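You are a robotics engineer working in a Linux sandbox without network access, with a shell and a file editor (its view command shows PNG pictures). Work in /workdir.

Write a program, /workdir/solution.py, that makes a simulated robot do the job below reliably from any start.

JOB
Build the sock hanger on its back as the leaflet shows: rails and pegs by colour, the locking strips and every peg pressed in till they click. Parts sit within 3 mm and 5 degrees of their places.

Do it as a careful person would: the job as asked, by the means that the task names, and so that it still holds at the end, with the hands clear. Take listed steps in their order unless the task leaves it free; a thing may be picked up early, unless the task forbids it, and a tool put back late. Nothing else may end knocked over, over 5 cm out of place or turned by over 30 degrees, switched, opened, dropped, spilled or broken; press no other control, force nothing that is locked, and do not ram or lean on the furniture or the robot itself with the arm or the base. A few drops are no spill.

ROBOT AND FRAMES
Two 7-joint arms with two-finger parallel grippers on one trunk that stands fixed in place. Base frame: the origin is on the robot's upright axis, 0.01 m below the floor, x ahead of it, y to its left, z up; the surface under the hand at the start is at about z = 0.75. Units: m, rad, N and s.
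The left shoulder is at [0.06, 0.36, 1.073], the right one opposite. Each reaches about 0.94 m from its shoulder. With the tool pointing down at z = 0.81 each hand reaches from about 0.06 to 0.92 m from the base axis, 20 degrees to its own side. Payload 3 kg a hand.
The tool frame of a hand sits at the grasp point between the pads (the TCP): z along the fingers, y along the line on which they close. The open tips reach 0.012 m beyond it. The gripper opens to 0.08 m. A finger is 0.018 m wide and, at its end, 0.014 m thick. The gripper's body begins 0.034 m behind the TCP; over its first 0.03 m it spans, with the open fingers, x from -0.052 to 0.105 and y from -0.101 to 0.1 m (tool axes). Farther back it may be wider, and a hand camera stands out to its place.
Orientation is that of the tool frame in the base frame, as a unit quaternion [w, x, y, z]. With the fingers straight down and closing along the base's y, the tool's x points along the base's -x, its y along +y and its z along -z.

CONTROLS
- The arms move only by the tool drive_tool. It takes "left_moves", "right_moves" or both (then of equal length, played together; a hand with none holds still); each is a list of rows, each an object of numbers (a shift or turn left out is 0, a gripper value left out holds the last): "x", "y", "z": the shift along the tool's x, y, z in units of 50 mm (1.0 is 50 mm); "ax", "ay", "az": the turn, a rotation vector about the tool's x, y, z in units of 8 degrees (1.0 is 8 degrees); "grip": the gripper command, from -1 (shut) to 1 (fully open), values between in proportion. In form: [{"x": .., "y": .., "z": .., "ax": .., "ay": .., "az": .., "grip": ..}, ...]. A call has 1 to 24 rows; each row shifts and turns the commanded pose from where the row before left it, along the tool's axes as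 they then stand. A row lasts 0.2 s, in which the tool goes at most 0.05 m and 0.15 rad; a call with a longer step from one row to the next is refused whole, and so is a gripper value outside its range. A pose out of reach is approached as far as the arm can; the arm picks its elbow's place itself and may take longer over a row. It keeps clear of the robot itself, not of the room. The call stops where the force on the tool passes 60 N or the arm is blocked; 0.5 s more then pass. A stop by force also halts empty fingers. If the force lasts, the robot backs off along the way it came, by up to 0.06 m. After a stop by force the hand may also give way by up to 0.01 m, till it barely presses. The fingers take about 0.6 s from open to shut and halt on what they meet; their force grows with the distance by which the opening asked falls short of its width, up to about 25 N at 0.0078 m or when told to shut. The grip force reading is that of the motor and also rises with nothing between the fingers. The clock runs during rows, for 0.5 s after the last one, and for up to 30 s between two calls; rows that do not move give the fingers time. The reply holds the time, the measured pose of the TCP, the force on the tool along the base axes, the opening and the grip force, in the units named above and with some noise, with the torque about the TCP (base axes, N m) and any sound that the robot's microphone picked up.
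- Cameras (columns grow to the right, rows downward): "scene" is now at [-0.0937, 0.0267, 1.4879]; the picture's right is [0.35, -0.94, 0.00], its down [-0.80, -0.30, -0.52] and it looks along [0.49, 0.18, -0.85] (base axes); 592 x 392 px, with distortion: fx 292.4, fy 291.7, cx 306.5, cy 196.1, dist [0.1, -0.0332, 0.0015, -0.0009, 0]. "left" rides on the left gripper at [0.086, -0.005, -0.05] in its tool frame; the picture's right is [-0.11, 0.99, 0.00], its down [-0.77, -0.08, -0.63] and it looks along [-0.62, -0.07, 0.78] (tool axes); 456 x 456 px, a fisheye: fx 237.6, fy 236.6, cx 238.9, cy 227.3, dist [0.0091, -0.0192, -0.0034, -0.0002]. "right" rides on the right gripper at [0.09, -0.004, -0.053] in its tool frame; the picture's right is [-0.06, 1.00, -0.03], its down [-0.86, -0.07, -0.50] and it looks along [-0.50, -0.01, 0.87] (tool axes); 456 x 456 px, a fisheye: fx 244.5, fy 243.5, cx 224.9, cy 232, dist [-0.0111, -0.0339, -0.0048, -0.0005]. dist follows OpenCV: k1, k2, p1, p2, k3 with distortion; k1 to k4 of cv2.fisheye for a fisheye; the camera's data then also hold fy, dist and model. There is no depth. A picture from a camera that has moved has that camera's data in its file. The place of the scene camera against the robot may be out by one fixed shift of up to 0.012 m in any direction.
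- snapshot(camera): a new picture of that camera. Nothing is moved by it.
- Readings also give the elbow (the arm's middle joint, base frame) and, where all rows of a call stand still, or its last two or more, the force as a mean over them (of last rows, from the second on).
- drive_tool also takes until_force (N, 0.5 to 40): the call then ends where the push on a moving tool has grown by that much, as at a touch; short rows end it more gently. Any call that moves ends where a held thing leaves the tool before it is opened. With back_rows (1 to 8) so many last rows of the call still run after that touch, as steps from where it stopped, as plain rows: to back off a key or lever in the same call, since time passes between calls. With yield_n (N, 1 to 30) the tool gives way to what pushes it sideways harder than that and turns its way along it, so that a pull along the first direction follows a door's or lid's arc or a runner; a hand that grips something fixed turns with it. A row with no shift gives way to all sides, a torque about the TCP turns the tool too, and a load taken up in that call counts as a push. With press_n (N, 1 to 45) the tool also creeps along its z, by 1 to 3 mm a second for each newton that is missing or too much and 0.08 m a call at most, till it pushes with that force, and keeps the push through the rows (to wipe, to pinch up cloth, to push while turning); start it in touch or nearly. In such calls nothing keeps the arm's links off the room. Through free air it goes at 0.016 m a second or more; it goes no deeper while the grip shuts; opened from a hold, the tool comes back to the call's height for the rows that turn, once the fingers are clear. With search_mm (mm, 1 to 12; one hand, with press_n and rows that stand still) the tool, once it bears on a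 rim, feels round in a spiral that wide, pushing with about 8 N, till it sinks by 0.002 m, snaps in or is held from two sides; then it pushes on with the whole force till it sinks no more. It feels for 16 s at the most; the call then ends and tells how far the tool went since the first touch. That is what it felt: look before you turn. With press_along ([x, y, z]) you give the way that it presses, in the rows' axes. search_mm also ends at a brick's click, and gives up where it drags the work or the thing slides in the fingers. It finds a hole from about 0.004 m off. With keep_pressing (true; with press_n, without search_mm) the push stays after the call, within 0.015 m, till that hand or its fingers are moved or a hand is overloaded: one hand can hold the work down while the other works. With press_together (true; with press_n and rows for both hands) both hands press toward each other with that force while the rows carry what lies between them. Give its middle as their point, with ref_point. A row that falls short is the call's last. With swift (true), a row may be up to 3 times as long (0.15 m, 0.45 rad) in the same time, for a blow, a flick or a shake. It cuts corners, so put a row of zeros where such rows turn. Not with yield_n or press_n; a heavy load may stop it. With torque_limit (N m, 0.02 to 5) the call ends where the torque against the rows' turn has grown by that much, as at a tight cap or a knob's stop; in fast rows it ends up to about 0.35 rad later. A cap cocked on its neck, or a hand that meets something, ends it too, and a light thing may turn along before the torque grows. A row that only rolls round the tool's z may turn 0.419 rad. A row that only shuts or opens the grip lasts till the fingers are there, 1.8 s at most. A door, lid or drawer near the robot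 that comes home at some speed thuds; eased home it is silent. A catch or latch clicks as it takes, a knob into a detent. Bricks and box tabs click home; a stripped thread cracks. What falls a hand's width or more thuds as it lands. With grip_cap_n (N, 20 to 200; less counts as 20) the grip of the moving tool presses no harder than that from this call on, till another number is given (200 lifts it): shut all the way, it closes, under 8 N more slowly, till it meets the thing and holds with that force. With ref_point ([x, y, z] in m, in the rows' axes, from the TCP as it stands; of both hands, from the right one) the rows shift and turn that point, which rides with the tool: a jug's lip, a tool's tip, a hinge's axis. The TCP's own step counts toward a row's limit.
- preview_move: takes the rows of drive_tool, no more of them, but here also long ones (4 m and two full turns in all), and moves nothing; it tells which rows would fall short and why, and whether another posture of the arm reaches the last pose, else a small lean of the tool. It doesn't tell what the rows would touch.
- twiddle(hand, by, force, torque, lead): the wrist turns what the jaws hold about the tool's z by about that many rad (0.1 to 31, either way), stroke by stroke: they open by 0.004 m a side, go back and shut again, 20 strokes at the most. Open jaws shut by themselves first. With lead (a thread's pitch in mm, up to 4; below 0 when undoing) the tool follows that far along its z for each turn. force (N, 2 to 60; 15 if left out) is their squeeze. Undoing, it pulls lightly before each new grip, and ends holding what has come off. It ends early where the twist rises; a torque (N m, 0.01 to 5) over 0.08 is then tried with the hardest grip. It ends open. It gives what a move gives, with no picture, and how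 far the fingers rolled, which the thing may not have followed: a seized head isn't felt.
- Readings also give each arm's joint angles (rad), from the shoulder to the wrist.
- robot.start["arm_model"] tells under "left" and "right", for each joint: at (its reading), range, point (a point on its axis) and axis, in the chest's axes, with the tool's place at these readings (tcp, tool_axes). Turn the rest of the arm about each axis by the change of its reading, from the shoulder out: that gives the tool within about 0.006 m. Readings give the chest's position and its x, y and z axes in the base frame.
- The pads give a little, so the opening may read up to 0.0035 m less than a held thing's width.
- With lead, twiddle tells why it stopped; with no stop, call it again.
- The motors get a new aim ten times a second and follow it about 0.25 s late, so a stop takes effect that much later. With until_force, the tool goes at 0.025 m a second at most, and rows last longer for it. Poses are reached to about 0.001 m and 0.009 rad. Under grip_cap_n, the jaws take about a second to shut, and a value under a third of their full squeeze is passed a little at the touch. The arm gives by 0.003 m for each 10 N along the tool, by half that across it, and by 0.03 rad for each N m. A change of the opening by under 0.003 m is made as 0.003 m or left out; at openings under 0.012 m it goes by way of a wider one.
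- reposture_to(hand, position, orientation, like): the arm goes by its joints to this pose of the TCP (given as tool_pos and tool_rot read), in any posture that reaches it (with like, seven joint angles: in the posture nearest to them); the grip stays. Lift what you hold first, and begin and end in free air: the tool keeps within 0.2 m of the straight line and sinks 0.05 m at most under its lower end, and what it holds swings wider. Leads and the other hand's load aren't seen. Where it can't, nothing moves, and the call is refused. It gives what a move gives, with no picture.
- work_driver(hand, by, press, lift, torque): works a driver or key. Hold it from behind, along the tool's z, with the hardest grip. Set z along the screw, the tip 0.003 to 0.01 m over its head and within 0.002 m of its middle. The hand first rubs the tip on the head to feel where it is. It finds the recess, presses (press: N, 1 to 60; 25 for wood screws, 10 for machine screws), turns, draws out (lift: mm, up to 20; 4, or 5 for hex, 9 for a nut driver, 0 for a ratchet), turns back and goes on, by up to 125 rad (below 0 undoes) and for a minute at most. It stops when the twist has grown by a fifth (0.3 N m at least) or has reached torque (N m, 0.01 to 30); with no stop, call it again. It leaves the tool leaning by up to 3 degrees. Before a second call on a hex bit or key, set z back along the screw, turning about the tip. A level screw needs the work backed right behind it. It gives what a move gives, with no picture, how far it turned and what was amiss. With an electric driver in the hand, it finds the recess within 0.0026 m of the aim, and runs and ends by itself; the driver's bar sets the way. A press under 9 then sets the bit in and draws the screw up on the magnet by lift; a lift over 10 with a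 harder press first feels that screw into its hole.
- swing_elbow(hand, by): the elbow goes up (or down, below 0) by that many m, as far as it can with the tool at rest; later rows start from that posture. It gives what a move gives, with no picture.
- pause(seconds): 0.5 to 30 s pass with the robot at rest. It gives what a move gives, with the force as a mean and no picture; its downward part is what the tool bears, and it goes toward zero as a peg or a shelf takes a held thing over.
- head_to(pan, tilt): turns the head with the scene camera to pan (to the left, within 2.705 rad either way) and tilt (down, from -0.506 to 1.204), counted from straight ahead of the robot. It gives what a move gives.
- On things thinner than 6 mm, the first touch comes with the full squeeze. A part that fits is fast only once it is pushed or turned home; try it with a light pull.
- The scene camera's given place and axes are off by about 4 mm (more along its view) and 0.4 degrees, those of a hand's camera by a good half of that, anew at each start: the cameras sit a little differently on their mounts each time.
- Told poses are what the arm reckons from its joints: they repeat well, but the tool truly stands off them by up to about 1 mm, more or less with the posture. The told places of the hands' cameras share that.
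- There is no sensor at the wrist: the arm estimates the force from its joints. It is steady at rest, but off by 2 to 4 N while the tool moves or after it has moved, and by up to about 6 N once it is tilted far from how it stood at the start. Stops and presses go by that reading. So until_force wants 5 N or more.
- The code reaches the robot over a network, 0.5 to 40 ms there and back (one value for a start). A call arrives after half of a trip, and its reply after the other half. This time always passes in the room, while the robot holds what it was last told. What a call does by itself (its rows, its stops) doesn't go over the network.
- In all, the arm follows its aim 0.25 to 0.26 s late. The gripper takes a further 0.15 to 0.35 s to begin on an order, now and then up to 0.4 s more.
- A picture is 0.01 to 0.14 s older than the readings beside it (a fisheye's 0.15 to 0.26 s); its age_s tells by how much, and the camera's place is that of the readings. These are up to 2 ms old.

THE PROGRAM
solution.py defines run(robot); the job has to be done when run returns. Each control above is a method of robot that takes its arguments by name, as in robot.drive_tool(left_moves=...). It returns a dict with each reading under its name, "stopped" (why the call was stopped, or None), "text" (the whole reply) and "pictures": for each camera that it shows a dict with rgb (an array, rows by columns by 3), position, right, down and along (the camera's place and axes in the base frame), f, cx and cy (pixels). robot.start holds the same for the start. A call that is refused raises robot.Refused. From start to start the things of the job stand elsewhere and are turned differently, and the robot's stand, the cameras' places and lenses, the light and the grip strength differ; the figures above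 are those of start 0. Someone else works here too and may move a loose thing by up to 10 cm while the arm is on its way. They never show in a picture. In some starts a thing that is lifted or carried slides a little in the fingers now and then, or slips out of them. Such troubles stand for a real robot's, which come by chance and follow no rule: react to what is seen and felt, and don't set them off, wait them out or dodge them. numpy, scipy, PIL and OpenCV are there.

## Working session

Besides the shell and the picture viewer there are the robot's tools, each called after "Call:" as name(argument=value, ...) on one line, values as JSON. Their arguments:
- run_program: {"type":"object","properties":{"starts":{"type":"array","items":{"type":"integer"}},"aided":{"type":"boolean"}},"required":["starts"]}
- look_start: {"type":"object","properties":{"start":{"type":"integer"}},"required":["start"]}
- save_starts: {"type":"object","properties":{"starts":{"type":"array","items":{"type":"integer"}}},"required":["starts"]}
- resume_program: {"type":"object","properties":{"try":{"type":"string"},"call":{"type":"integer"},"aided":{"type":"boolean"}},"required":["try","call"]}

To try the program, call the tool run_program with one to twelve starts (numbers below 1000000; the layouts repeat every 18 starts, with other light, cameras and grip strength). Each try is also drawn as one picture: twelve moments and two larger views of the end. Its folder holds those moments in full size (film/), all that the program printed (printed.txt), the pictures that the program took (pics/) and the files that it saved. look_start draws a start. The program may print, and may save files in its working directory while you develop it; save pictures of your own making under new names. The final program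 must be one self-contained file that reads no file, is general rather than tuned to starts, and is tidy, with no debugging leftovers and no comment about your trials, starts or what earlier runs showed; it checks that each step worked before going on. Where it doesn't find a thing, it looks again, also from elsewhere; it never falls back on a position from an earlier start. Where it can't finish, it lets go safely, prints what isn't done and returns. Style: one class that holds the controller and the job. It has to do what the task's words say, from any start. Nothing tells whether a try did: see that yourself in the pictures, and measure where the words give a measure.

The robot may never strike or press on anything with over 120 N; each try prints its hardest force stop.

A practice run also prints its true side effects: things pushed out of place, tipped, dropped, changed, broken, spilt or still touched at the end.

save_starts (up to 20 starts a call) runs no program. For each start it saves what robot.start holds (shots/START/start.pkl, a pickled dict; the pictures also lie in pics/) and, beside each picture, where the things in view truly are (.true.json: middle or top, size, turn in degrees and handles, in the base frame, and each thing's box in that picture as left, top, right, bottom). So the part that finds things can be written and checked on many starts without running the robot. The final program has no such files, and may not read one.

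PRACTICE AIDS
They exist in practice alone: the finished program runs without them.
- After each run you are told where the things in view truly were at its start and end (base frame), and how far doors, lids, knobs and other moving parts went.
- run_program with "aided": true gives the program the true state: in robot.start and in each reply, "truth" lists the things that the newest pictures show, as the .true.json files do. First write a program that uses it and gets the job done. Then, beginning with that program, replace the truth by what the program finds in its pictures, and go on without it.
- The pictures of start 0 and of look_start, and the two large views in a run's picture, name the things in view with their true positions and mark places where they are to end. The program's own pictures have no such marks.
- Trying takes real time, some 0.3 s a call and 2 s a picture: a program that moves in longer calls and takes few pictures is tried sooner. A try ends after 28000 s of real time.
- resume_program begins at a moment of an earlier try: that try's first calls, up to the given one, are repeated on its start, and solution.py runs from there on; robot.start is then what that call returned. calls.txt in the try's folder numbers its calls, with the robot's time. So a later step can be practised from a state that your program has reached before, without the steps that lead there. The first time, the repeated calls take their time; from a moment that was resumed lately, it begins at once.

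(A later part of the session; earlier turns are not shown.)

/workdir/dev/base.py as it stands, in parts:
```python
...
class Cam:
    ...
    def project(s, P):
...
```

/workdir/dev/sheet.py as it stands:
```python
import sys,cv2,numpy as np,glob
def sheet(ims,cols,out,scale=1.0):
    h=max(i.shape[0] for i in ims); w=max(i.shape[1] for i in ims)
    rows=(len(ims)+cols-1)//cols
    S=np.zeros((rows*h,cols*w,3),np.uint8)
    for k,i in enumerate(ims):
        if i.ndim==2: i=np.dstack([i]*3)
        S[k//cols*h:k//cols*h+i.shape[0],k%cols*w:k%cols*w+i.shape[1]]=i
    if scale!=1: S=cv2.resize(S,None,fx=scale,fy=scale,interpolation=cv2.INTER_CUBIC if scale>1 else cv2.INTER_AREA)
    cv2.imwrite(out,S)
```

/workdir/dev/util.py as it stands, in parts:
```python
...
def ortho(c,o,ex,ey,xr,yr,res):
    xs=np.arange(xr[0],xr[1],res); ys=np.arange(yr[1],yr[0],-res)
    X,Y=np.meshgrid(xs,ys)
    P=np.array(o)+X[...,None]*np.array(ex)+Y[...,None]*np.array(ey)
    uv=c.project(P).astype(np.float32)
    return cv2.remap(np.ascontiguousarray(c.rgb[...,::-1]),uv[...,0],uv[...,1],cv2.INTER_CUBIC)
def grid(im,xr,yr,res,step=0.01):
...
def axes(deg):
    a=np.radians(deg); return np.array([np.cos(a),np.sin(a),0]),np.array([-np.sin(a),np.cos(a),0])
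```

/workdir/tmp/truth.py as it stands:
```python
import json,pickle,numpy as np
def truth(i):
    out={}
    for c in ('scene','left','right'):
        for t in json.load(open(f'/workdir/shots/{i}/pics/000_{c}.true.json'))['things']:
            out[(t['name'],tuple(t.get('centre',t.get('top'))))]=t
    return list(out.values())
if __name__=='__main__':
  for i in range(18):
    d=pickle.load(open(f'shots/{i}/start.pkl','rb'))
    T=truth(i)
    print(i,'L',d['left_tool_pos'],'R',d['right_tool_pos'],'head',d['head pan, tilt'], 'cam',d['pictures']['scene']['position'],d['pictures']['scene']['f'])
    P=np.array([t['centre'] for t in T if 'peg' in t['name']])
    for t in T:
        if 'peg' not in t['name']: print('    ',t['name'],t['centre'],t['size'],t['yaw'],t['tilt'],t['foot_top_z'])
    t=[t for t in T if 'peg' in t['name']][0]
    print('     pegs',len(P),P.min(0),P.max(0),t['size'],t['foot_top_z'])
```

```bash
cd /workdir; cut -c1-200 runs/004*/printed.txt | head -72
```

```text
go left [0.65 0.17 0.88] err [ 0.3  0.1 -0.2] [0.08 0.14 0.06] F [-1.7, 0.2, 0.5] t 2.1 None []
arrive [-0.31 -0.06  0.2 ] [-0.14  0.08 -0.06] [-1.7, 0.2, 0.5] 2.1
zero [-0.18  0.13 -0.2 ] [-0.14  0.08 -0.06] [-0.8, -0.4, -0.3] 2.8
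y+0.25 [-0.18  0.13 -0.3 ] [-0.14  0.08 -0.06] [-0.8, -0.4, -0.4] 3.7
y+0.25 [-0.18  0.13 -0.3 ] [-0.14  0.08 -0.06] [-0.8, -0.1, -0.5] 4.6
y+0.25 [-0.11  0.62 -0.2 ] [-0.14  0.08  0.05] [0.0, 0.2, 0.6] 5.5
y+0.25 [-0.07  0.76  0.1 ] [-0.14  0.08  0.05] [-0.1, 0.1, 0.6] 6.4
y+0.25 [-0.07  0.76  0.  ] [-0.14  0.08  0.05] [-0.1, 0.1, 0.5] 7.3
y+0.25 [-0.42  1.82 -0.3 ] [-0.14  0.08  0.05] [-0.6, -0.1, -0.5] 8.2
y+0.25 [-0.34  1.87 -0.2 ] [-0.14  0.08  0.05] [-0.5, -0.2, -0.6] 9.1
y+0.25 [-0.34  1.87 -0.3 ] [-0.14  0.08  0.05] [-0.4, -0.1, -0.3] 10.0
y+0.25 [-0.34  1.87 -0.3 ] [-0.14  0.08  0.05] [-0.6, -0.1, -0.3] 10.9
y+0.25 [-0.34  1.87 -0.3 ] [-0.14  0.08  0.05] [-0.6, 0.0, -0.3] 11.8
y+0.25 [-0.41  2.63 -0.1 ] [-0.14  0.08  0.05] [-0.7, 0.2, -0.6] 12.8
y+0.25 [-0.32  2.67 -0.1 ] [-0.14  0.08  0.05] [-1.1, 0.1, -0.5] 13.7
y-0.25 [-0.32  2.67 -0.1 ] [-0.14  0.08  0.05] [-0.9, 0.3, -0.5] 14.6
y-0.25 [-0.32  2.67 -0.1 ] [-0.14  0.08  0.05] [-1.0, 0.1, -0.4] 15.5
y-0.25 [-0.24  1.69  0.  ] [-0.14  0.08  0.05] [-0.9, -0.6, -0.1] 16.4
y-0.25 [-0.33  1.64 -0.1 ] [-0.14  0.08  0.05] [-0.9, -0.6, -0.2] 17.3
y-0.25 [-0.24  1.69 -0.1 ] [-0.14  0.08  0.05] [-0.9, -0.7, -0.1] 18.2
y-0.25 [-0.33  1.64 -0.1 ] [-0.14  0.08  0.05] [-0.9, -0.6, -0.1] 19.1
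y-0.25 [-0.33  1.64 -0.1 ] [-0.14  0.08  0.05] [-1.0, -0.7, -0.1] 20.0
y-0.25 [-0.11  0.62 -0.1 ] [-0.14  0.08  0.05] [-0.7, 0.5, 0.6] 20.9
x+1 [ 0.83  0.57 -0.2 ] [-0.14  0.08  0.05] [-0.1, 0.3, -0.1] 21.8
x+1 [ 1.63  0.78 -0.3 ] [-0.14  0.08  0.05] [-0.3, 0.2, 0.7] 22.7
x+1 [ 2.66  0.77 -0.3 ] [-0.14  0.08  0.05] [-0.9, 0.5, 0.9] 23.6
x+1 [ 3.9   0.99 -0.5 ] [-0.14  0.08  0.05] [0.0, 0.6, 0.5] 24.5
x-1 [ 2.66  0.77 -0.2 ] [-0.14  0.08  0.05] [-1.1, 0.0, 0.7] 25.4
x-1 [ 1.62  1.   -0.3 ] [-0.14  0.08  0.05] [-0.8, 0.1, 0.2] 26.3
x-1 [ 0.65  0.69 -0.3 ] [-0.14  0.08 -0.06] [-1.0, -0.4, -0.5] 27.2
x-1 [-0.48  0.88 -0.2 ] [-0.14  0.08  0.05] [-1.1, -0.4, 0.1] 28.1
loop .1745 [-0.18  1.16 -0.5 ] [-0.03  0.11 -0.06] [-1.3, 0.8, 0.7] 29.6
loop .1745 [-0.63  1.36  0.  ] [-0.06  0.22 -0.06] [0.3, -1.0, 0.4] 31.1
loop .1745 [-0.65  1.81 -0.1 ] [-0.06  0.22 -0.06] [-0.5, 0.1, -0.3] 32.6
loop .1745 [-0.53  2.22  0.  ] [ 0.05  0.25 -0.06] [-0.6, -1.5, 1.5] 34.1
loop .1745 [-0.7   2.12 -0.4 ] [ 0.06 -0.22  0.05] [-0.6, -0.5, 0.4] 35.6
loop .1745 [-0.34  1.87 -0.4 ] [ 0.06 -0.22 -0.06] [-0.9, -1.2, 0.2] 37.1
loop .1745 [-0.26  2.36 -0.3 ] [ 0.06 -0.22 -0.06] [-0.8, -0.3, -0.3] 38.6
loop .1745 [-0.32  2.67 -0.7 ] [ 0.06 -0.22 -0.06] [-0.7, 0.1, 0.5] 40.1
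az+.125 [-0.19  2.63 -0.6 ] [ 0.06 -0.22 -0.06] [-0.5, 0.2, 0.5] 41.0
az+.125 [-0.19  2.63 -0.6 ] [ 0.06 -0.22 -0.06] [-0.7, 0.1, 0.6] 41.9
az+.125 [-0.23  2.72 -0.6 ] [ 0.17 -0.19  0.41] [-0.3, -0.6, 0.6] 42.8
az+.125 [-0.19  2.63 -0.6 ] [ 0.17 -0.19  0.41] [-0.4, -0.7, 0.5] 43.7
az+.125 [-0.19  2.63 -0.6 ] [ 0.17 -0.19  0.41] [-0.4, -0.4, 0.4] 44.6
az+.125 [-0.19  2.63 -0.6 ] [ 0.17 -0.19  0.41] [-0.4, -0.6, 0.5] 45.5
az+.125 [-0.19  2.63 -0.6 ] [ 0.17 -0.19  0.41] [-0.4, -0.5, 0.5] 46.4
az+.125 [-0.19  2.63 -0.6 ] [ 0.06 -0.22  0.99] [-0.4, -0.3, 0.8] 47.3
y+.25 with z [-0.09  2.46 -0.2 ] [0.   0.   0.99] [0.6, -0.2, 0.4] 48.5
y+.25 with z [-0.15  2.99 -0.8 ] [ 0.03 -0.11  0.99] [-0.5, 0.1, 0.0] 49.5
y+.25 with z [-0.21  3.3  -0.7 ] [0.   0.   0.99] [-0.1, -0.9, -2.0] 50.6
y+.25 with z [0.07 3.   0.1 ] [0.   0.   0.99] [-0.7, 0.6, -0.5] 51.8
y+.25 with z [ 0.17  3.85 -0.6 ] [ 0.03 -0.11  0.99] [-0.9, -0.7, 0.2] 52.9
y+.25 with z [-0.    3.76 -0.3 ] [0.   0.   0.99] [-1.2, -0.9, -0.9] 54.0
y+.25 ref [ 0.09  3.81 -0.3 ] [0.   0.   0.99] [-1.3, -0.7, -0.9] 54.9
y+.25 ref [ 0.09  3.81 -0.3 ] [0.   0.   0.99] [-1.2, -1.0, -1.0] 55.8
y+.25 ref [ 0.09  3.81 -0.3 ] [0.   0.   0.99] [-1.4, -0.8, -0.7] 56.7
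y+.25 ref [ 0.09  3.81 -0.3 ] [0.   0.   0.99] [-1.4, -0.9, -0.9] 57.6
y+.25 ref [ 0.14  4.75 -0.5 ] [0.   0.   0.99] [-0.5, -1.4, -0.5] 58.5
y+.25 ref [ 0.14  4.75 -0.4 ] [0.   0.   0.99] [-0.5, -1.3, -0.5] 59.4
repost 0.00 0.00 [ 0.26  0.14 -0.5 ] [0.   0.   0.05] [-1.4, 0.0, 1.5] 60.1
[0.199, 0.464, 0.117, 1.951, -0.08, 0.73, 0.864]
   down 10 [0.09 0.05 9.7 ] [ 0.03 -0.11  0.16] [0.4, -0.4, 0.3] 61.0
   up 10 [ 0.36 -0.03  0.3 ] [ 0.03 -0.11  0.05] [-0.3, 0.6, -0.5] 61.9
repost 0.25 0.12 [ 0.32 -0.17  0.1 ] [ 0.03 -0.11  0.05] [-0.2, 0.5, -0.1] 62.6
[0.201, 0.466, 0.117, 1.951, -0.08, 0.728, 0.862]
   down 10 [ 0.18  0.1  10.4 ] [ 0.03 -0.11  0.16] [-0.6, 0.1, 0.3] 63.5
   up 10 [0.44 0.24 0.4 ] [ 0.03 -0.11  0.05] [-0.2, 0.5, 0.5] 64.4
repost 0.50 0.24 [0.35 0.19 0.4 ] [ 0.03 -0.11  0.05] [0.0, 0.5, 0.5] 65.2
[0.201, 0.466, 0.115, 1.953, -0.079, 0.726, 0.862]
   down 10 [ 0.17  0.32 10.2 ] [ 0.03 -0.11  0.16] [-0.7, -0.2, 0.4] 66.0
   up 10 [0.17 0.32 0.6 ] [ 0.03 -0.11  0.05] [-0.1, 0.2, -0.6] 67.0
repost 0.75 0.36 [0.17 0.32 0.6 ] [ 0.03 -0.11  0.05] [-0.1, 0.5, -0.7] 67.7
```

```bash
cd /workdir; cat > dev/dims.py <<'E'
from util import *
from scipy.optimize import least_squares
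def T(R=np.eye(3),p=(0,0,0)):
    M=np.eye(4);M[:3,:3]=R;M[:3,3]=p;return M
def ex(v): return T(Rot.from_rotvec(v[3:6]).as_matrix(),v[:3])
def app(M,P): return P@M[:3,:3].T+M[:3,3]
D0=dict(L=140,W=100,Wi=80,H=24,pw=8.6,pb=93.6,x1=36,x2=108,sw=9,sz=10,e0=124,e1=136,ez=18,cw=11,cl=6.5,fz=10)
def frame_edges(d):
    E=[]
    def seg(name,a,b,inw,n):
        a=np.array(a,float);b=np.array(b,float);t=(b-a)/np.linalg.norm(b-a)
        for u in np.linspace(0,1,n): E.append((name,(a+t*2.5)*(1-u)+(b-t*2.5)*u,t,np.array(inw,float)))
    xs=[-d['x2'],-d['x1'],d['x1'],d['x2']];H=d['H']
    for g in (-1,1):
        seg('W',(-d['L'],g*d['W'],H),(d['L'],g*d['W'],H),(0,-g,0),60)
        cuts=[-d['L']]+[x+k*d['pw'] for x in xs for k in(-1,1)]+[d['L']]
        for i in range(5): seg('Wi',(cuts[2*i],g*d['Wi'],H),(cuts[2*i+1],g*d['Wi'],H),(0,g,0),12 if 0<i<4 else 0)
        for k in (-1,1):
            seg('L',(k*d['L'],g*d['Wi'],H),(k*d['L'],g*d['W'],H),(-k,0,0),8)
            for x in xs: seg('pw',(x+k*d['pw'],g*d['Wi'],H),(x+k*d['pw'],g*d['pb'],H),(k,0,0),5)
        for x in xs:
            seg('pb',(x-d['pw'],g*d['pb'],H),(x+d['pw'],g*d['pb'],H),(0,g,0),6)
            seg('cw',(x+g*d['cw'],-d['cl'],d['sz']),(x+g*d['cw'],d['cl'],d['sz']),(g,0,0),5)
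        for x in (-72,0,72): seg('sw',(x-22,g*d['sw'],d['sz']),(x+22,g*d['sw'],d['sz']),(0,-g,0),10)
        seg('e0',(g*d['e0'],-75,d['ez']),(g*d['e0'],75,d['ez']),(g,0,0),30)
        seg('e1',(g*d['e1'],-75,d['ez']),(g*d['e1'],75,d['ez']),(-g,0,0),30)
    return np.array([e[0] for e in E]),np.array([e[1] for e in E])/1000,np.array([e[2] for e in E]),np.array([e[3] for e in E])
def hidden(o,P,boxes):
    d=P-o; B=np.array(boxes)/1000
    with np.errstate(all='ignore'):
        t0=(B[None,:,0::2]-o)/d[:,None];t1=(B[None,:,1::2]-o)/d[:,None]
    a=np.minimum(t0,t1).max(2);b=np.maximum(t0,t1).min(2)
    return ((a<b)&(b>0)&(a<1-0.002/np.linalg.norm(d,axis=1)[:,None])).any(1)
FB=[(-140,140,80,100,0,24),(-140,140,-100,-80,0,24),(124,136,-80,80,0,18),(-136,-124,-80,80,0,18)]
def hand(g):
    g=g*500
    return [(-45,45,-110,110,-100,-34),(-12,12,g-2,g+17,-14,14),(-12,12,-g-17,-g+2,-14,14),(-14,14,g-2,g+30,-40,-6),(-14,14,-g-30,-g+2,-40,-6)]
def measure(img,u,n,R):
    s=np.arange(-R-1.5,R+1.51,0.25);t=np.stack([-n[:,1],n[:,0]],1)
    pr=0
    for k in(-1,0,1):
        q=(u[:,None]+s[None,:,None]*n[:,None]+k*t[:,None]).astype(np.float32)
        pr=pr+cv2.remap(img,q[...,0],q[...,1],cv2.INTER_CUBIC)/3
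    from scipy.ndimage import gaussian_filter1d
    g=gaussian_filter1d(pr,2.5,axis=1,order=1,mode='nearest')*4
    i=g[:,5:-5].argmax(1)+5;r=np.arange(len(u))
    a,b,c=g[r,i-1],g[r,i],g[r,i+1]
    ok=(b>=a)&(b>=c)&(b>6)
    return s[i]+0.25*0.5*(a-c)/(a-2*b+c-1e-9),ok,b
if __name__=='__main__':
  L=pickle.load(open('/workdir/runs/003_start0/log.pkl','rb'))
  V=[]
  for l in L[:8]:
    c=Cam(l[2]['pictures'][l[1]]);q=l[3]['left_tool_rot'];c.tool=T(Rot.from_quat(q[1:]+q[:1]).as_matrix(),l[3]['left_tool_pos']);c.gap=l[3]['left_finger_gap'];c.T=T(c.R,c.p);c.R=np.eye(3);c.p=np.zeros(3)
    c.img=(c.rgb.astype(np.float32).mean(2)); V.append(c)
  names=[k for k in D0 if k not in('L','H','fz','cl')]
  F0=T(Rot.from_euler('z',-76,degrees=True).as_matrix(),(0.444,0.271,0.7493))
  for mode in (0,1,2):
    nb=14; 
    x=np.zeros(nb+len(names)+6*len(V)+3) if mode==0 else x
    sig=np.r_[[.01]*3,[.02]*3,[.004]*3,[.01]*3,.02,.5,[1e-6 if mode==0 else 2]*len(names),([1e-8]*6 if mode<2 else [.0005]*3+[.002]*3)*len(V),[1e-8 if mode<2 else 1]*3]
    def state(x):
        d=dict(D0);
        for i,k in enumerate(names): d[k]=D0[k]+x[nb+i]
        o=nb+len(names)
        return d,1.066+x[12],[np.linalg.inv(c.T@ex(x[6:12])@ex(x[o+6*j:o+6*j+6]))@F0@ex(x[:6]) for j,c in enumerate(V)]
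    def pj(c,P,x): return (c.project(P)-c.c)*(1+x[-3]/240)+c.c+x[-2:]
    for R in ((5,3,2) if mode<2 else (2,1.5)):
        d,s,Ms=state(x);nm,P,t,w=frame_edges(d);obs=[]
        for c,M in zip(V,Ms):
            Q=app(M,P*s);u=pj(c,Q,x);tt=pj(c,app(M,P*s+t*1e-4),x)-u;ww=pj(c,app(M,P*s+w*1e-4),x)-u
            n=np.stack([-tt[:,1],tt[:,0]],1);n/=np.linalg.norm(n,axis=1)[:,None];n*=np.sign((n*ww).sum(1))[:,None]
            vis=~hidden(np.linalg.inv(M)[:3,3]/s,P,FB)&(np.linalg.norm(u-c.c,axis=1)<225)&(u.min(1)>6)&(u.max(1)<449)
            Mt=np.linalg.inv(c.tool)@c.T;vis&=~hidden(Mt[:3,3],app(Mt,Q),hand(c.gap))
            off,ok,b=measure(c.img,u,n,R);k=np.where(ok&vis)[0];obs.append((k,(u+off[:,None]*n)[k],n[k],b[k]))
        def res(x):
            d,s,Ms=state(x);nm,P,t,w=frame_edges(d)
            return np.concatenate([(((pj(c,app(M,P[k]*s),x)-u)*n).sum(1)-x[13])/0.2 for c,M,(k,u,n,b) in zip(V,Ms,obs)]+[x/sig])
        r=least_squares(res,x,loss='cauchy',f_scale=1.5,x_scale=np.maximum(sig,1e-8),max_nfev=8);x=r.x
    print('mode',mode,'n',len(r.fun),'med',np.median(abs(r.fun))*.2,'pose',x[:3]*1000,np.degrees(x[3:6]),'cam',x[6:9]*1000,np.degrees(x[9:12]),'s',1.066+x[12],'bias',x[13],'intr',x[-3:])
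    print({k:round(float(v),2) for k,v in state(x)[0].items()})
    nn=np.concatenate([nm[o[0]] for o in obs]);f=r.fun[:len(nn)]*.2
    print({k:(round(float(np.median(f[nn==k])),2),round(float(np.median(abs(f[nn==k]))),2)) for k in sorted(set(map(str,nn)))})
  o=nb+len(names);print(x[o:-3].reshape(-1,6)*[1000,1000,1000,57,57,57])
  ims=[]
  i=0
  for c,(k,u,n,b) in zip(V,obs):
    im=cv2.resize(c.rgb[...,::-1],None,fx=2,fy=2,interpolation=cv2.INTER_CUBIC)
    for p,m in zip(u,n):
        cv2.line(im,tuple(np.int32(p*2+1)),tuple(np.int32(p*2+1-m*np.clip(f[i],-1,1)*30)),(0,0,255),1);i+=1
    ims.append(im[::-1,::-1][150:])
  sheet([ims[1],ims[4]],2,'/workdir/tmp/a.png')
E
cd dev; time python3 dims.py
```

```text
mode 0 n 3641 med 0.29608696429712666 pose [-0.2327  0.3334 -2.649 ] [0.1437 0.0711 0.1528] cam [-0.6601 -1.3339  1.381 ] [-0.1576  0.2071 -0.3246] s 1.0647453722344205 bias 0.15711803018862006 intr [ 0. -0.  0.]
{'L': 140.0, 'W': 100.0, 'Wi': 80.0, 'H': 24.0, 'pw': 8.6, 'pb': 93.6, 'x1': 36.0, 'x2': 108.0, 'sw': 9.0, 'sz': 10.0, 'e0': 124.0, 'e1': 136.0, 'ez': 18.0, 'cw': 11.0, 'cl': 6.5, 'fz': 10.0}
{'L': (-0.03, 0.17), 'W': (0.09, 0.16), 'Wi': (-0.0, 0.22), 'cw': (-0.84, 0.86), 'e0': (-0.41, 1.1), 'e1': (0.04, 0.78), 'pb': (0.04, 0.15), 'pw': (0.08, 0.34), 'sw': (-0.29, 0.62)}
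mode 1 n 3211 med 0.15006394572782988 pose [-0.1674  0.341  -2.0154] [0.0917 0.087  0.1964] cam [-0.6645 -0.6267  1.178 ] [-0.0236  0.2183 -0.3752] s 1.0618600389290038 bias 0.2515391394010124 intr [ 0. -0.  0.]
{'L': 140.0, 'W': 100.11, 'Wi': 80.19, 'H': 24.0, 'pw': 8.62, 'pb': 93.76, 'x1': 36.02, 'x2': 108.01, 'sw': 8.85, 'sz': 8.12, 'e0': 124.0, 'e1': 139.97, 'ez': 13.62, 'cw': 12.07, 'cl': 6.5, 'fz': 10.0}
{'L': (-0.03, 0.13), 'W': (0.01, 0.1), 'Wi': (-0.01, 0.22), 'cw': (-0.02, 0.21), 'e1': (-0.0, 0.07), 'pb': (-0.02, 0.11), 'pw': (0.01, 0.32), 'sw': (-0.0, 0.23)}
mode 2 n 3575 med 0.12426021910464716 pose [-0.0724  0.4357 -0.5134] [ 0.0874  0.073  -0.0855] cam [-0.1895  0.2909 -0.1528] [-0.227   0.0532 -0.1378] s 1.0559927936066316 bias 0.23600015330658006 intr [ 1.0834 -0.0641  0.9015]
{'L': 140.0, 'W': 100.25, 'Wi': 80.27, 'H': 24.0, 'pw': 8.54, 'pb': 93.87, 'x1': 36.01, 'x2': 107.93, 'sw': 8.84, 'sz': 8.56, 'e0': 128.08, 'e1': 139.81, 'ez': 13.96, 'cw': 12.03, 'cl': 6.5, 'fz': 10.0}
{'L': (-0.0, 0.09), 'W': (0.0, 0.08), 'Wi': (-0.01, 0.22), 'cw': (-0.01, 0.15), 'e0': (0.03, 0.14), 'e1': (0.0, 0.07), 'pb': (0.01, 0.11), 'pw': (-0.01, 0.21), 'sw': (0.01, 0.25)}
[[ 0.0795 -0.0572 -0.1231  0.0925  0.0042  0.0265]
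 [ 0.0974 -0.0996 -0.0624 -0.0284 -0.0286 -0.0156]
 [ 0.1042  0.0677 -0.0167  0.068  -0.0235  0.0071]
 [-0.0556 -0.2166  0.3251 -0.0188 -0.0162 -0.006 ]
 [-0.1852 -0.0976  0.1393 -0.06   -0.0036 -0.0289]
 [ 0.0299  0.1466 -0.2606  0.0365 -0.0173 -0.0048]
 [ 0.0493  0.3201  0.0327  0.0028  0.0419  0.0184]
 [-0.1328 -0.0239 -0.0122 -0.1065  0.0502 -0.002 ]]
real	0m17.444s
user	0m22.543s
sys	0m0.185s
```

View /workdir/tmp/a.png

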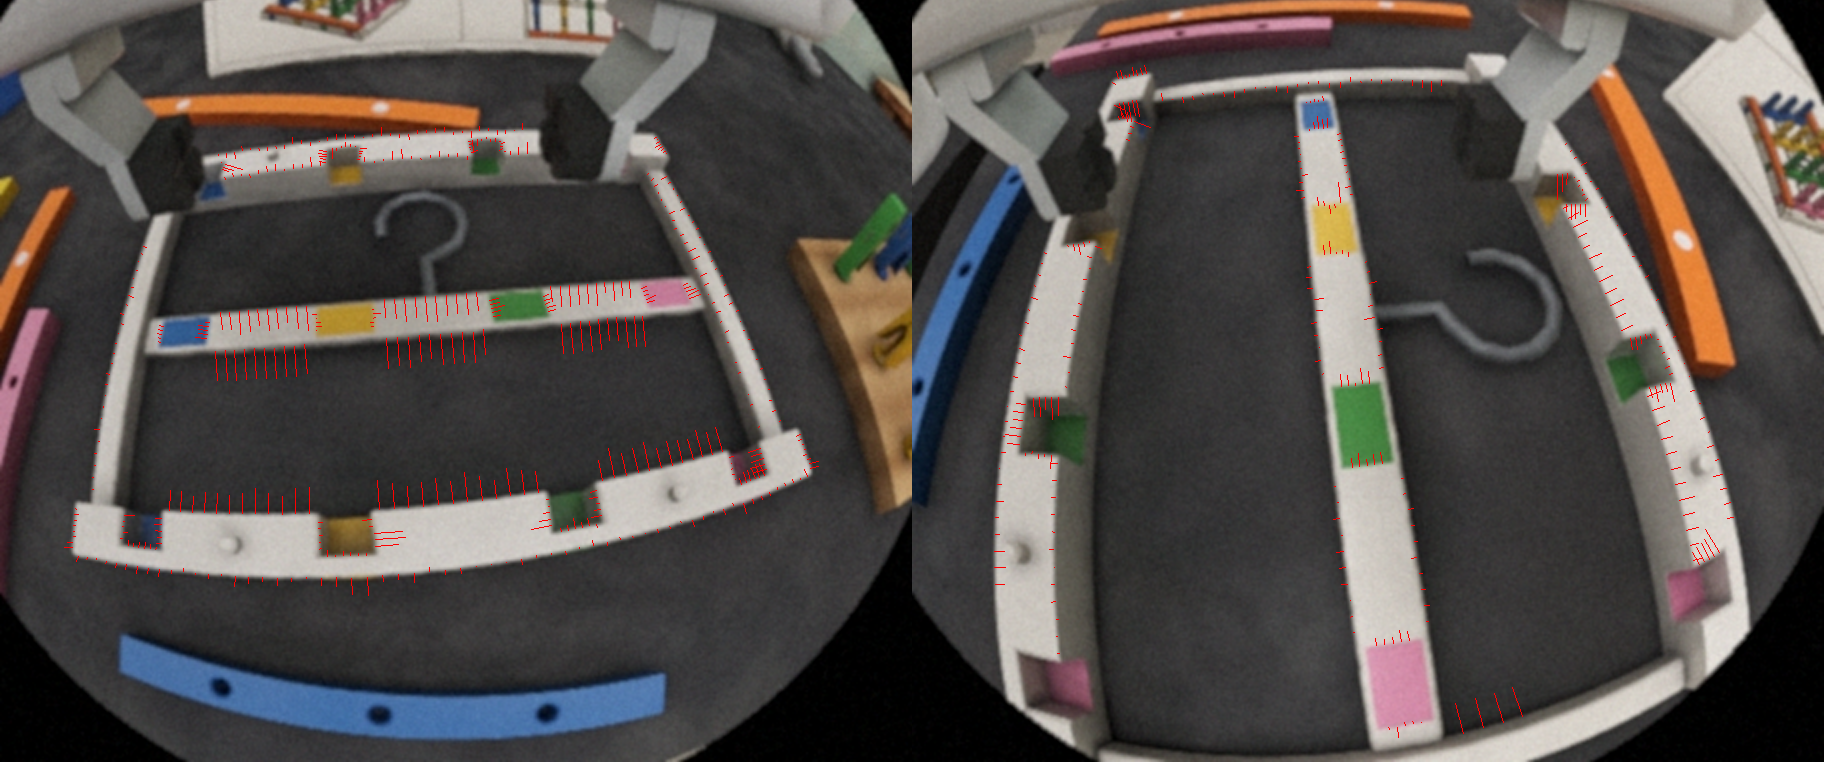

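```bash
cd /workdir; cat > tmp/reach.py <<'E'
import sys; sys.path.insert(0,'dev'); sys.path.insert(0,'tmp')
from util import *
from truth import truth
SL=np.array([.06,.36]);SR=np.array([.06,-.36])
for i in range(18):
    T=truth(i);f=T[0];s=f['size'][0]/.28;ex,ey=axes(f['yaw']);c=np.array(f['centre'])
    o=f'{i:2d} '
    for col,x in zip(('blue','yellow','green','pink'),(-108,-36,36,108)):
        H=np.array([c+s*(ex*x+ey*y)/1000 for y in(-52,0,52)])[:,:2]
        P=np.array([t['centre'] for t in T if t['name']==col+' swivel peg'])[:,:2]
        n=lambda A,S:' '.join('%2d'%v for v in sorted(np.linalg.norm(A-S,axis=1)*100+.5))
        if np.linalg.norm(H-SR,axis=1).max()>.775: o+=f'| {col[0]} holesR {n(H,SR)} pegsL {n(P,SL)} '
    P=np.array([t['centre'] for t in T if 'peg' in t['name']])[:,:2]
    print(o,'maxpegR %.2f'%np.linalg.norm(P-SR,axis=1).max())
E
python3 tmp/reach.py
cat > tmp/col.py <<'E'
import sys; sys.path.insert(0,'dev'); sys.path.insert(0,'tmp')
from util import *
from truth import truth
import collections
S=collections.defaultdict(list)
for i in range(18):
    T=truth(i);f=T[0];s=f['size'][0]/.28;ex,ey=axes(f['yaw']);c0=np.array(f['centre']);z0=f['foot_top_z'][0]
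    d=pickle.load(open(f'shots/{i}/start.pkl','rb'))
    for h in('left','right'):
        c=Cam(d['pictures'][h]);im=cv2.blur(c.rgb.astype(np.float32),(2,2))
        X,Y=np.meshgrid(np.linspace(-.12,.12,40),np.linspace(-.25,.25,60));P=np.stack([X+c0[0],Y+c.p[1],X*0+z0],-1).reshape(-1,3)
        uv=np.int32(c.project(P));uv=uv[(np.linalg.norm(uv-228,axis=1)<220)];tab=np.median(im[uv[:,1],uv[:,0]],0)
        S['table'].append(np.r_[tab/tab.mean(),tab.mean()]);im=im*tab.mean()/tab
        hsv=cv2.cvtColor((im/255).astype(np.float32),cv2.COLOR_RGB2HSV)
        def add(k,P):
            uv=np.int32(c.project(np.array(P))+.5)
            if (np.linalg.norm(uv-[228,170],axis=1)<150).all(): S[k].append(np.median(hsv[uv[:,1],uv[:,0]],0))
        for t in T:
            p=np.array(t['centre']);p[2]=t['foot_top_z'][1]
            if 'rail' in t['name']: add(t['name'],[p+axes(t['yaw'])[1]*u for u in(-.03,-.02,.02,.03)])
            if 'peg' in t['name']:
                add(t['name'],[p-[0,0,u] for u in(.002,.006,.01)]);add('wood',[[p[0]-.018,p[1],z0+.016]])
        add('frame',[np.r_[(c0+s*(ex*x+ey*y))[:2],z0+.022] for x in(-.01,0,.01) for y in(-.09,.09)])
for k,v in sorted(S.items()): print(k,len(v),*[np.round(np.percentile(v,q,axis=0),2) for q in(0,10,50,90,100)])
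E
python3 tmp/col.py
```

```text
 0 | b holesR 79 82 86 pegsL 58 60 61 | y holesR 73 77 81 pegsL 49 52 68  maxpegR 0.59
 1  maxpegR 0.68
 2 | y holesR 74 77 82 pegsL 70 72 75 | g holesR 79 82 86 pegsL 69 69 74 | p holesR 84 88 91 pegsL 80 81  maxpegR 0.64
 3  maxpegR 0.56
 4  maxpegR 0.49
 5 | b holesR 73 75 78 pegsL 73 77 88  maxpegR 0.63
 6  maxpegR 0.55
 7 | b holesR 82 85 89 pegsL 75 79 88 | y holesR 77 81 85 pegsL 74 78 79 | g holesR 73 77 81 pegsL 74 83 89 | p holesR 69 73 78 pegsL 83 88  maxpegR 0.81
 8  maxpegR 0.55
 9  maxpegR 0.62
10 | b holesR 74 79 83 pegsL 72 73 76 | y holesR 71 75 80 pegsL 62 65 79  maxpegR 0.57
11 | b holesR 71 75 79 pegsL 82 89 96  maxpegR 0.71
12 | b holesR 71 76 81 pegsL 90 91 95 | y holesR 68 73 79 pegsL 84 88 96  maxpegR 0.74
13 | b holesR 73 76 80 pegsL 76 76 78  maxpegR 0.71
14 | b holesR 88 91 95 pegsL 70 71 78 | y holesR 82 86 89 pegsL 65 70 75 | g holesR 77 81 85 pegsL 68 73 80 | p holesR 72 76 80 pegsL 75 77  maxpegR 0.68
15 | b holesR 87 91 94 pegsL 71 74 78 | y holesR 82 85 89 pegsL 63 67 74 | g holesR 76 80 84 pegsL 59 63 70 | p holesR 71 75 79 pegsL 67 67  maxpegR 0.68
16 | b holesR 72 75 79 pegsL 62 66 77  maxpegR 0.59
17  maxpegR 0.53
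blue rail 10 [209.36   0.56   0.63] [209.96   0.56   0.63] [213.47   0.62   0.74] [217.27   0.65   0.84] [218.37   0.69   0.88]
blue swivel peg 47 [19.86  0.24  0.39] [213.58   0.56   0.5 ] [216.36   0.63   0.65] [218.69   0.67   0.76] [220.83   0.7    0.82]
frame 15 [16.92  0.    0.7 ] [20.1   0.01  0.73] [110.55   0.05   0.8 ] [226.7    0.05   0.95] [321.94   0.08   1.03]
green rail 8 [118.91   0.35   0.54] [120.91   0.38   0.6 ] [129.18   0.45   0.68] [133.96   0.48   0.78] [134.04   0.52   0.88]
green swivel peg 45 [75.82  0.34  0.44] [112.12   0.39   0.49] [121.62   0.46   0.57] [127.29   0.5    0.68] [129.11   0.57   0.75]
pink rail 14 [307.4    0.16   0.71] [329.46   0.2    0.75] [338.45   0.26   0.85] [345.44   0.29   0.9 ] [346.55   0.36   0.93]
pink swivel peg 29 [320.12   0.23   0.64] [329.71   0.25   0.69] [341.42   0.32   0.79] [348.7    0.38   0.89] [351.06   0.4    1.01]
table 36 [ 0.91  0.95  0.87 39.17] [ 0.96  0.98  0.93 52.54] [ 1.    1.02  0.99 66.85] [ 1.06  1.04  1.03 75.17] [ 1.11  1.06  1.08 81.88]
wood 181 [16.08  0.03  0.24] [29.6   0.38  0.55] [33.1   0.45  0.68] [48.22  0.53  0.79] [353.21   0.78   0.92]
yellow rail 12 [50.26  0.46  0.78] [51.36  0.5   0.78] [54.02  0.64  0.88] [55.92  0.72  0.97] [59.78  0.77  1.02]
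yellow swivel peg 47 [42.89  0.62  0.53] [46.79  0.65  0.7 ] [49.21  0.74  0.8 ] [54.42  0.82  0.9 ] [55.82  0.88  0.99]
```

```bash
cd /workdir; cat > tmp/maps.py <<'E'
import sys; sys.path.insert(0,'dev'); sys.path.insert(0,'tmp')
from util import *
from truth import truth
ims=[]
for i in range(18):
    T=truth(i);f=T[0];s=f['size'][0]/.28;yaw=f['yaw'] if f['yaw']<0 else f['yaw']-180;ex,ey=axes(yaw);c0=np.array(f['centre']);z0=f['foot_top_z'][0]
    d=pickle.load(open(f'shots/{i}/start.pkl','rb'))
    P=np.array([t['centre'] for t in T if 'peg' in t['name']])-c0
    Q=np.stack([P@ex-.108*s,P@ey],1);Q=Q[np.argsort(Q[:,0])]
    print(i,np.round(Q[Q[:,0]<.125]*1000).tolist())
    c=Cam(d['pictures']['scene'])
    xr=(-.62,.52);yr=(-.3,.42);res=.0025
    im=grid(ortho(c,[c0[0],c0[1],z0],(0,-1,0),(1,0,0),xr,yr,res),xr,yr,res,.2);cv2.putText(im,str(i),(400,270),0,.8,(0,0,255),2);ims.append(im)
sheet(ims,4,'tmp/a.png')
E
python3 tmp/maps.py
```

```text
0 []
1 [[82.0, 47.0], [115.0, 12.0], [120.0, 84.0]]
2 []
3 []
4 [[107.0, 42.0]]
5 [[119.0, 150.0], [123.0, 95.0]]
6 [[86.0, -33.0], [119.0, -80.0]]
7 [[99.0, 55.0]]
8 [[97.0, 78.0], [100.0, 24.0], [103.0, -31.0]]
9 [[123.0, 67.0]]
10 [[96.0, -211.0], [112.0, -161.0]]
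11 []
12 [[98.0, -66.0], [124.0, -14.0]]
13 [[77.0, 26.0], [92.0, 75.0], [108.0, 125.0], [122.0, 13.0]]
14 []
15 []
16 [[123.0, 53.0]]
17 [[95.0, 34.0], [118.0, -15.0]]
```

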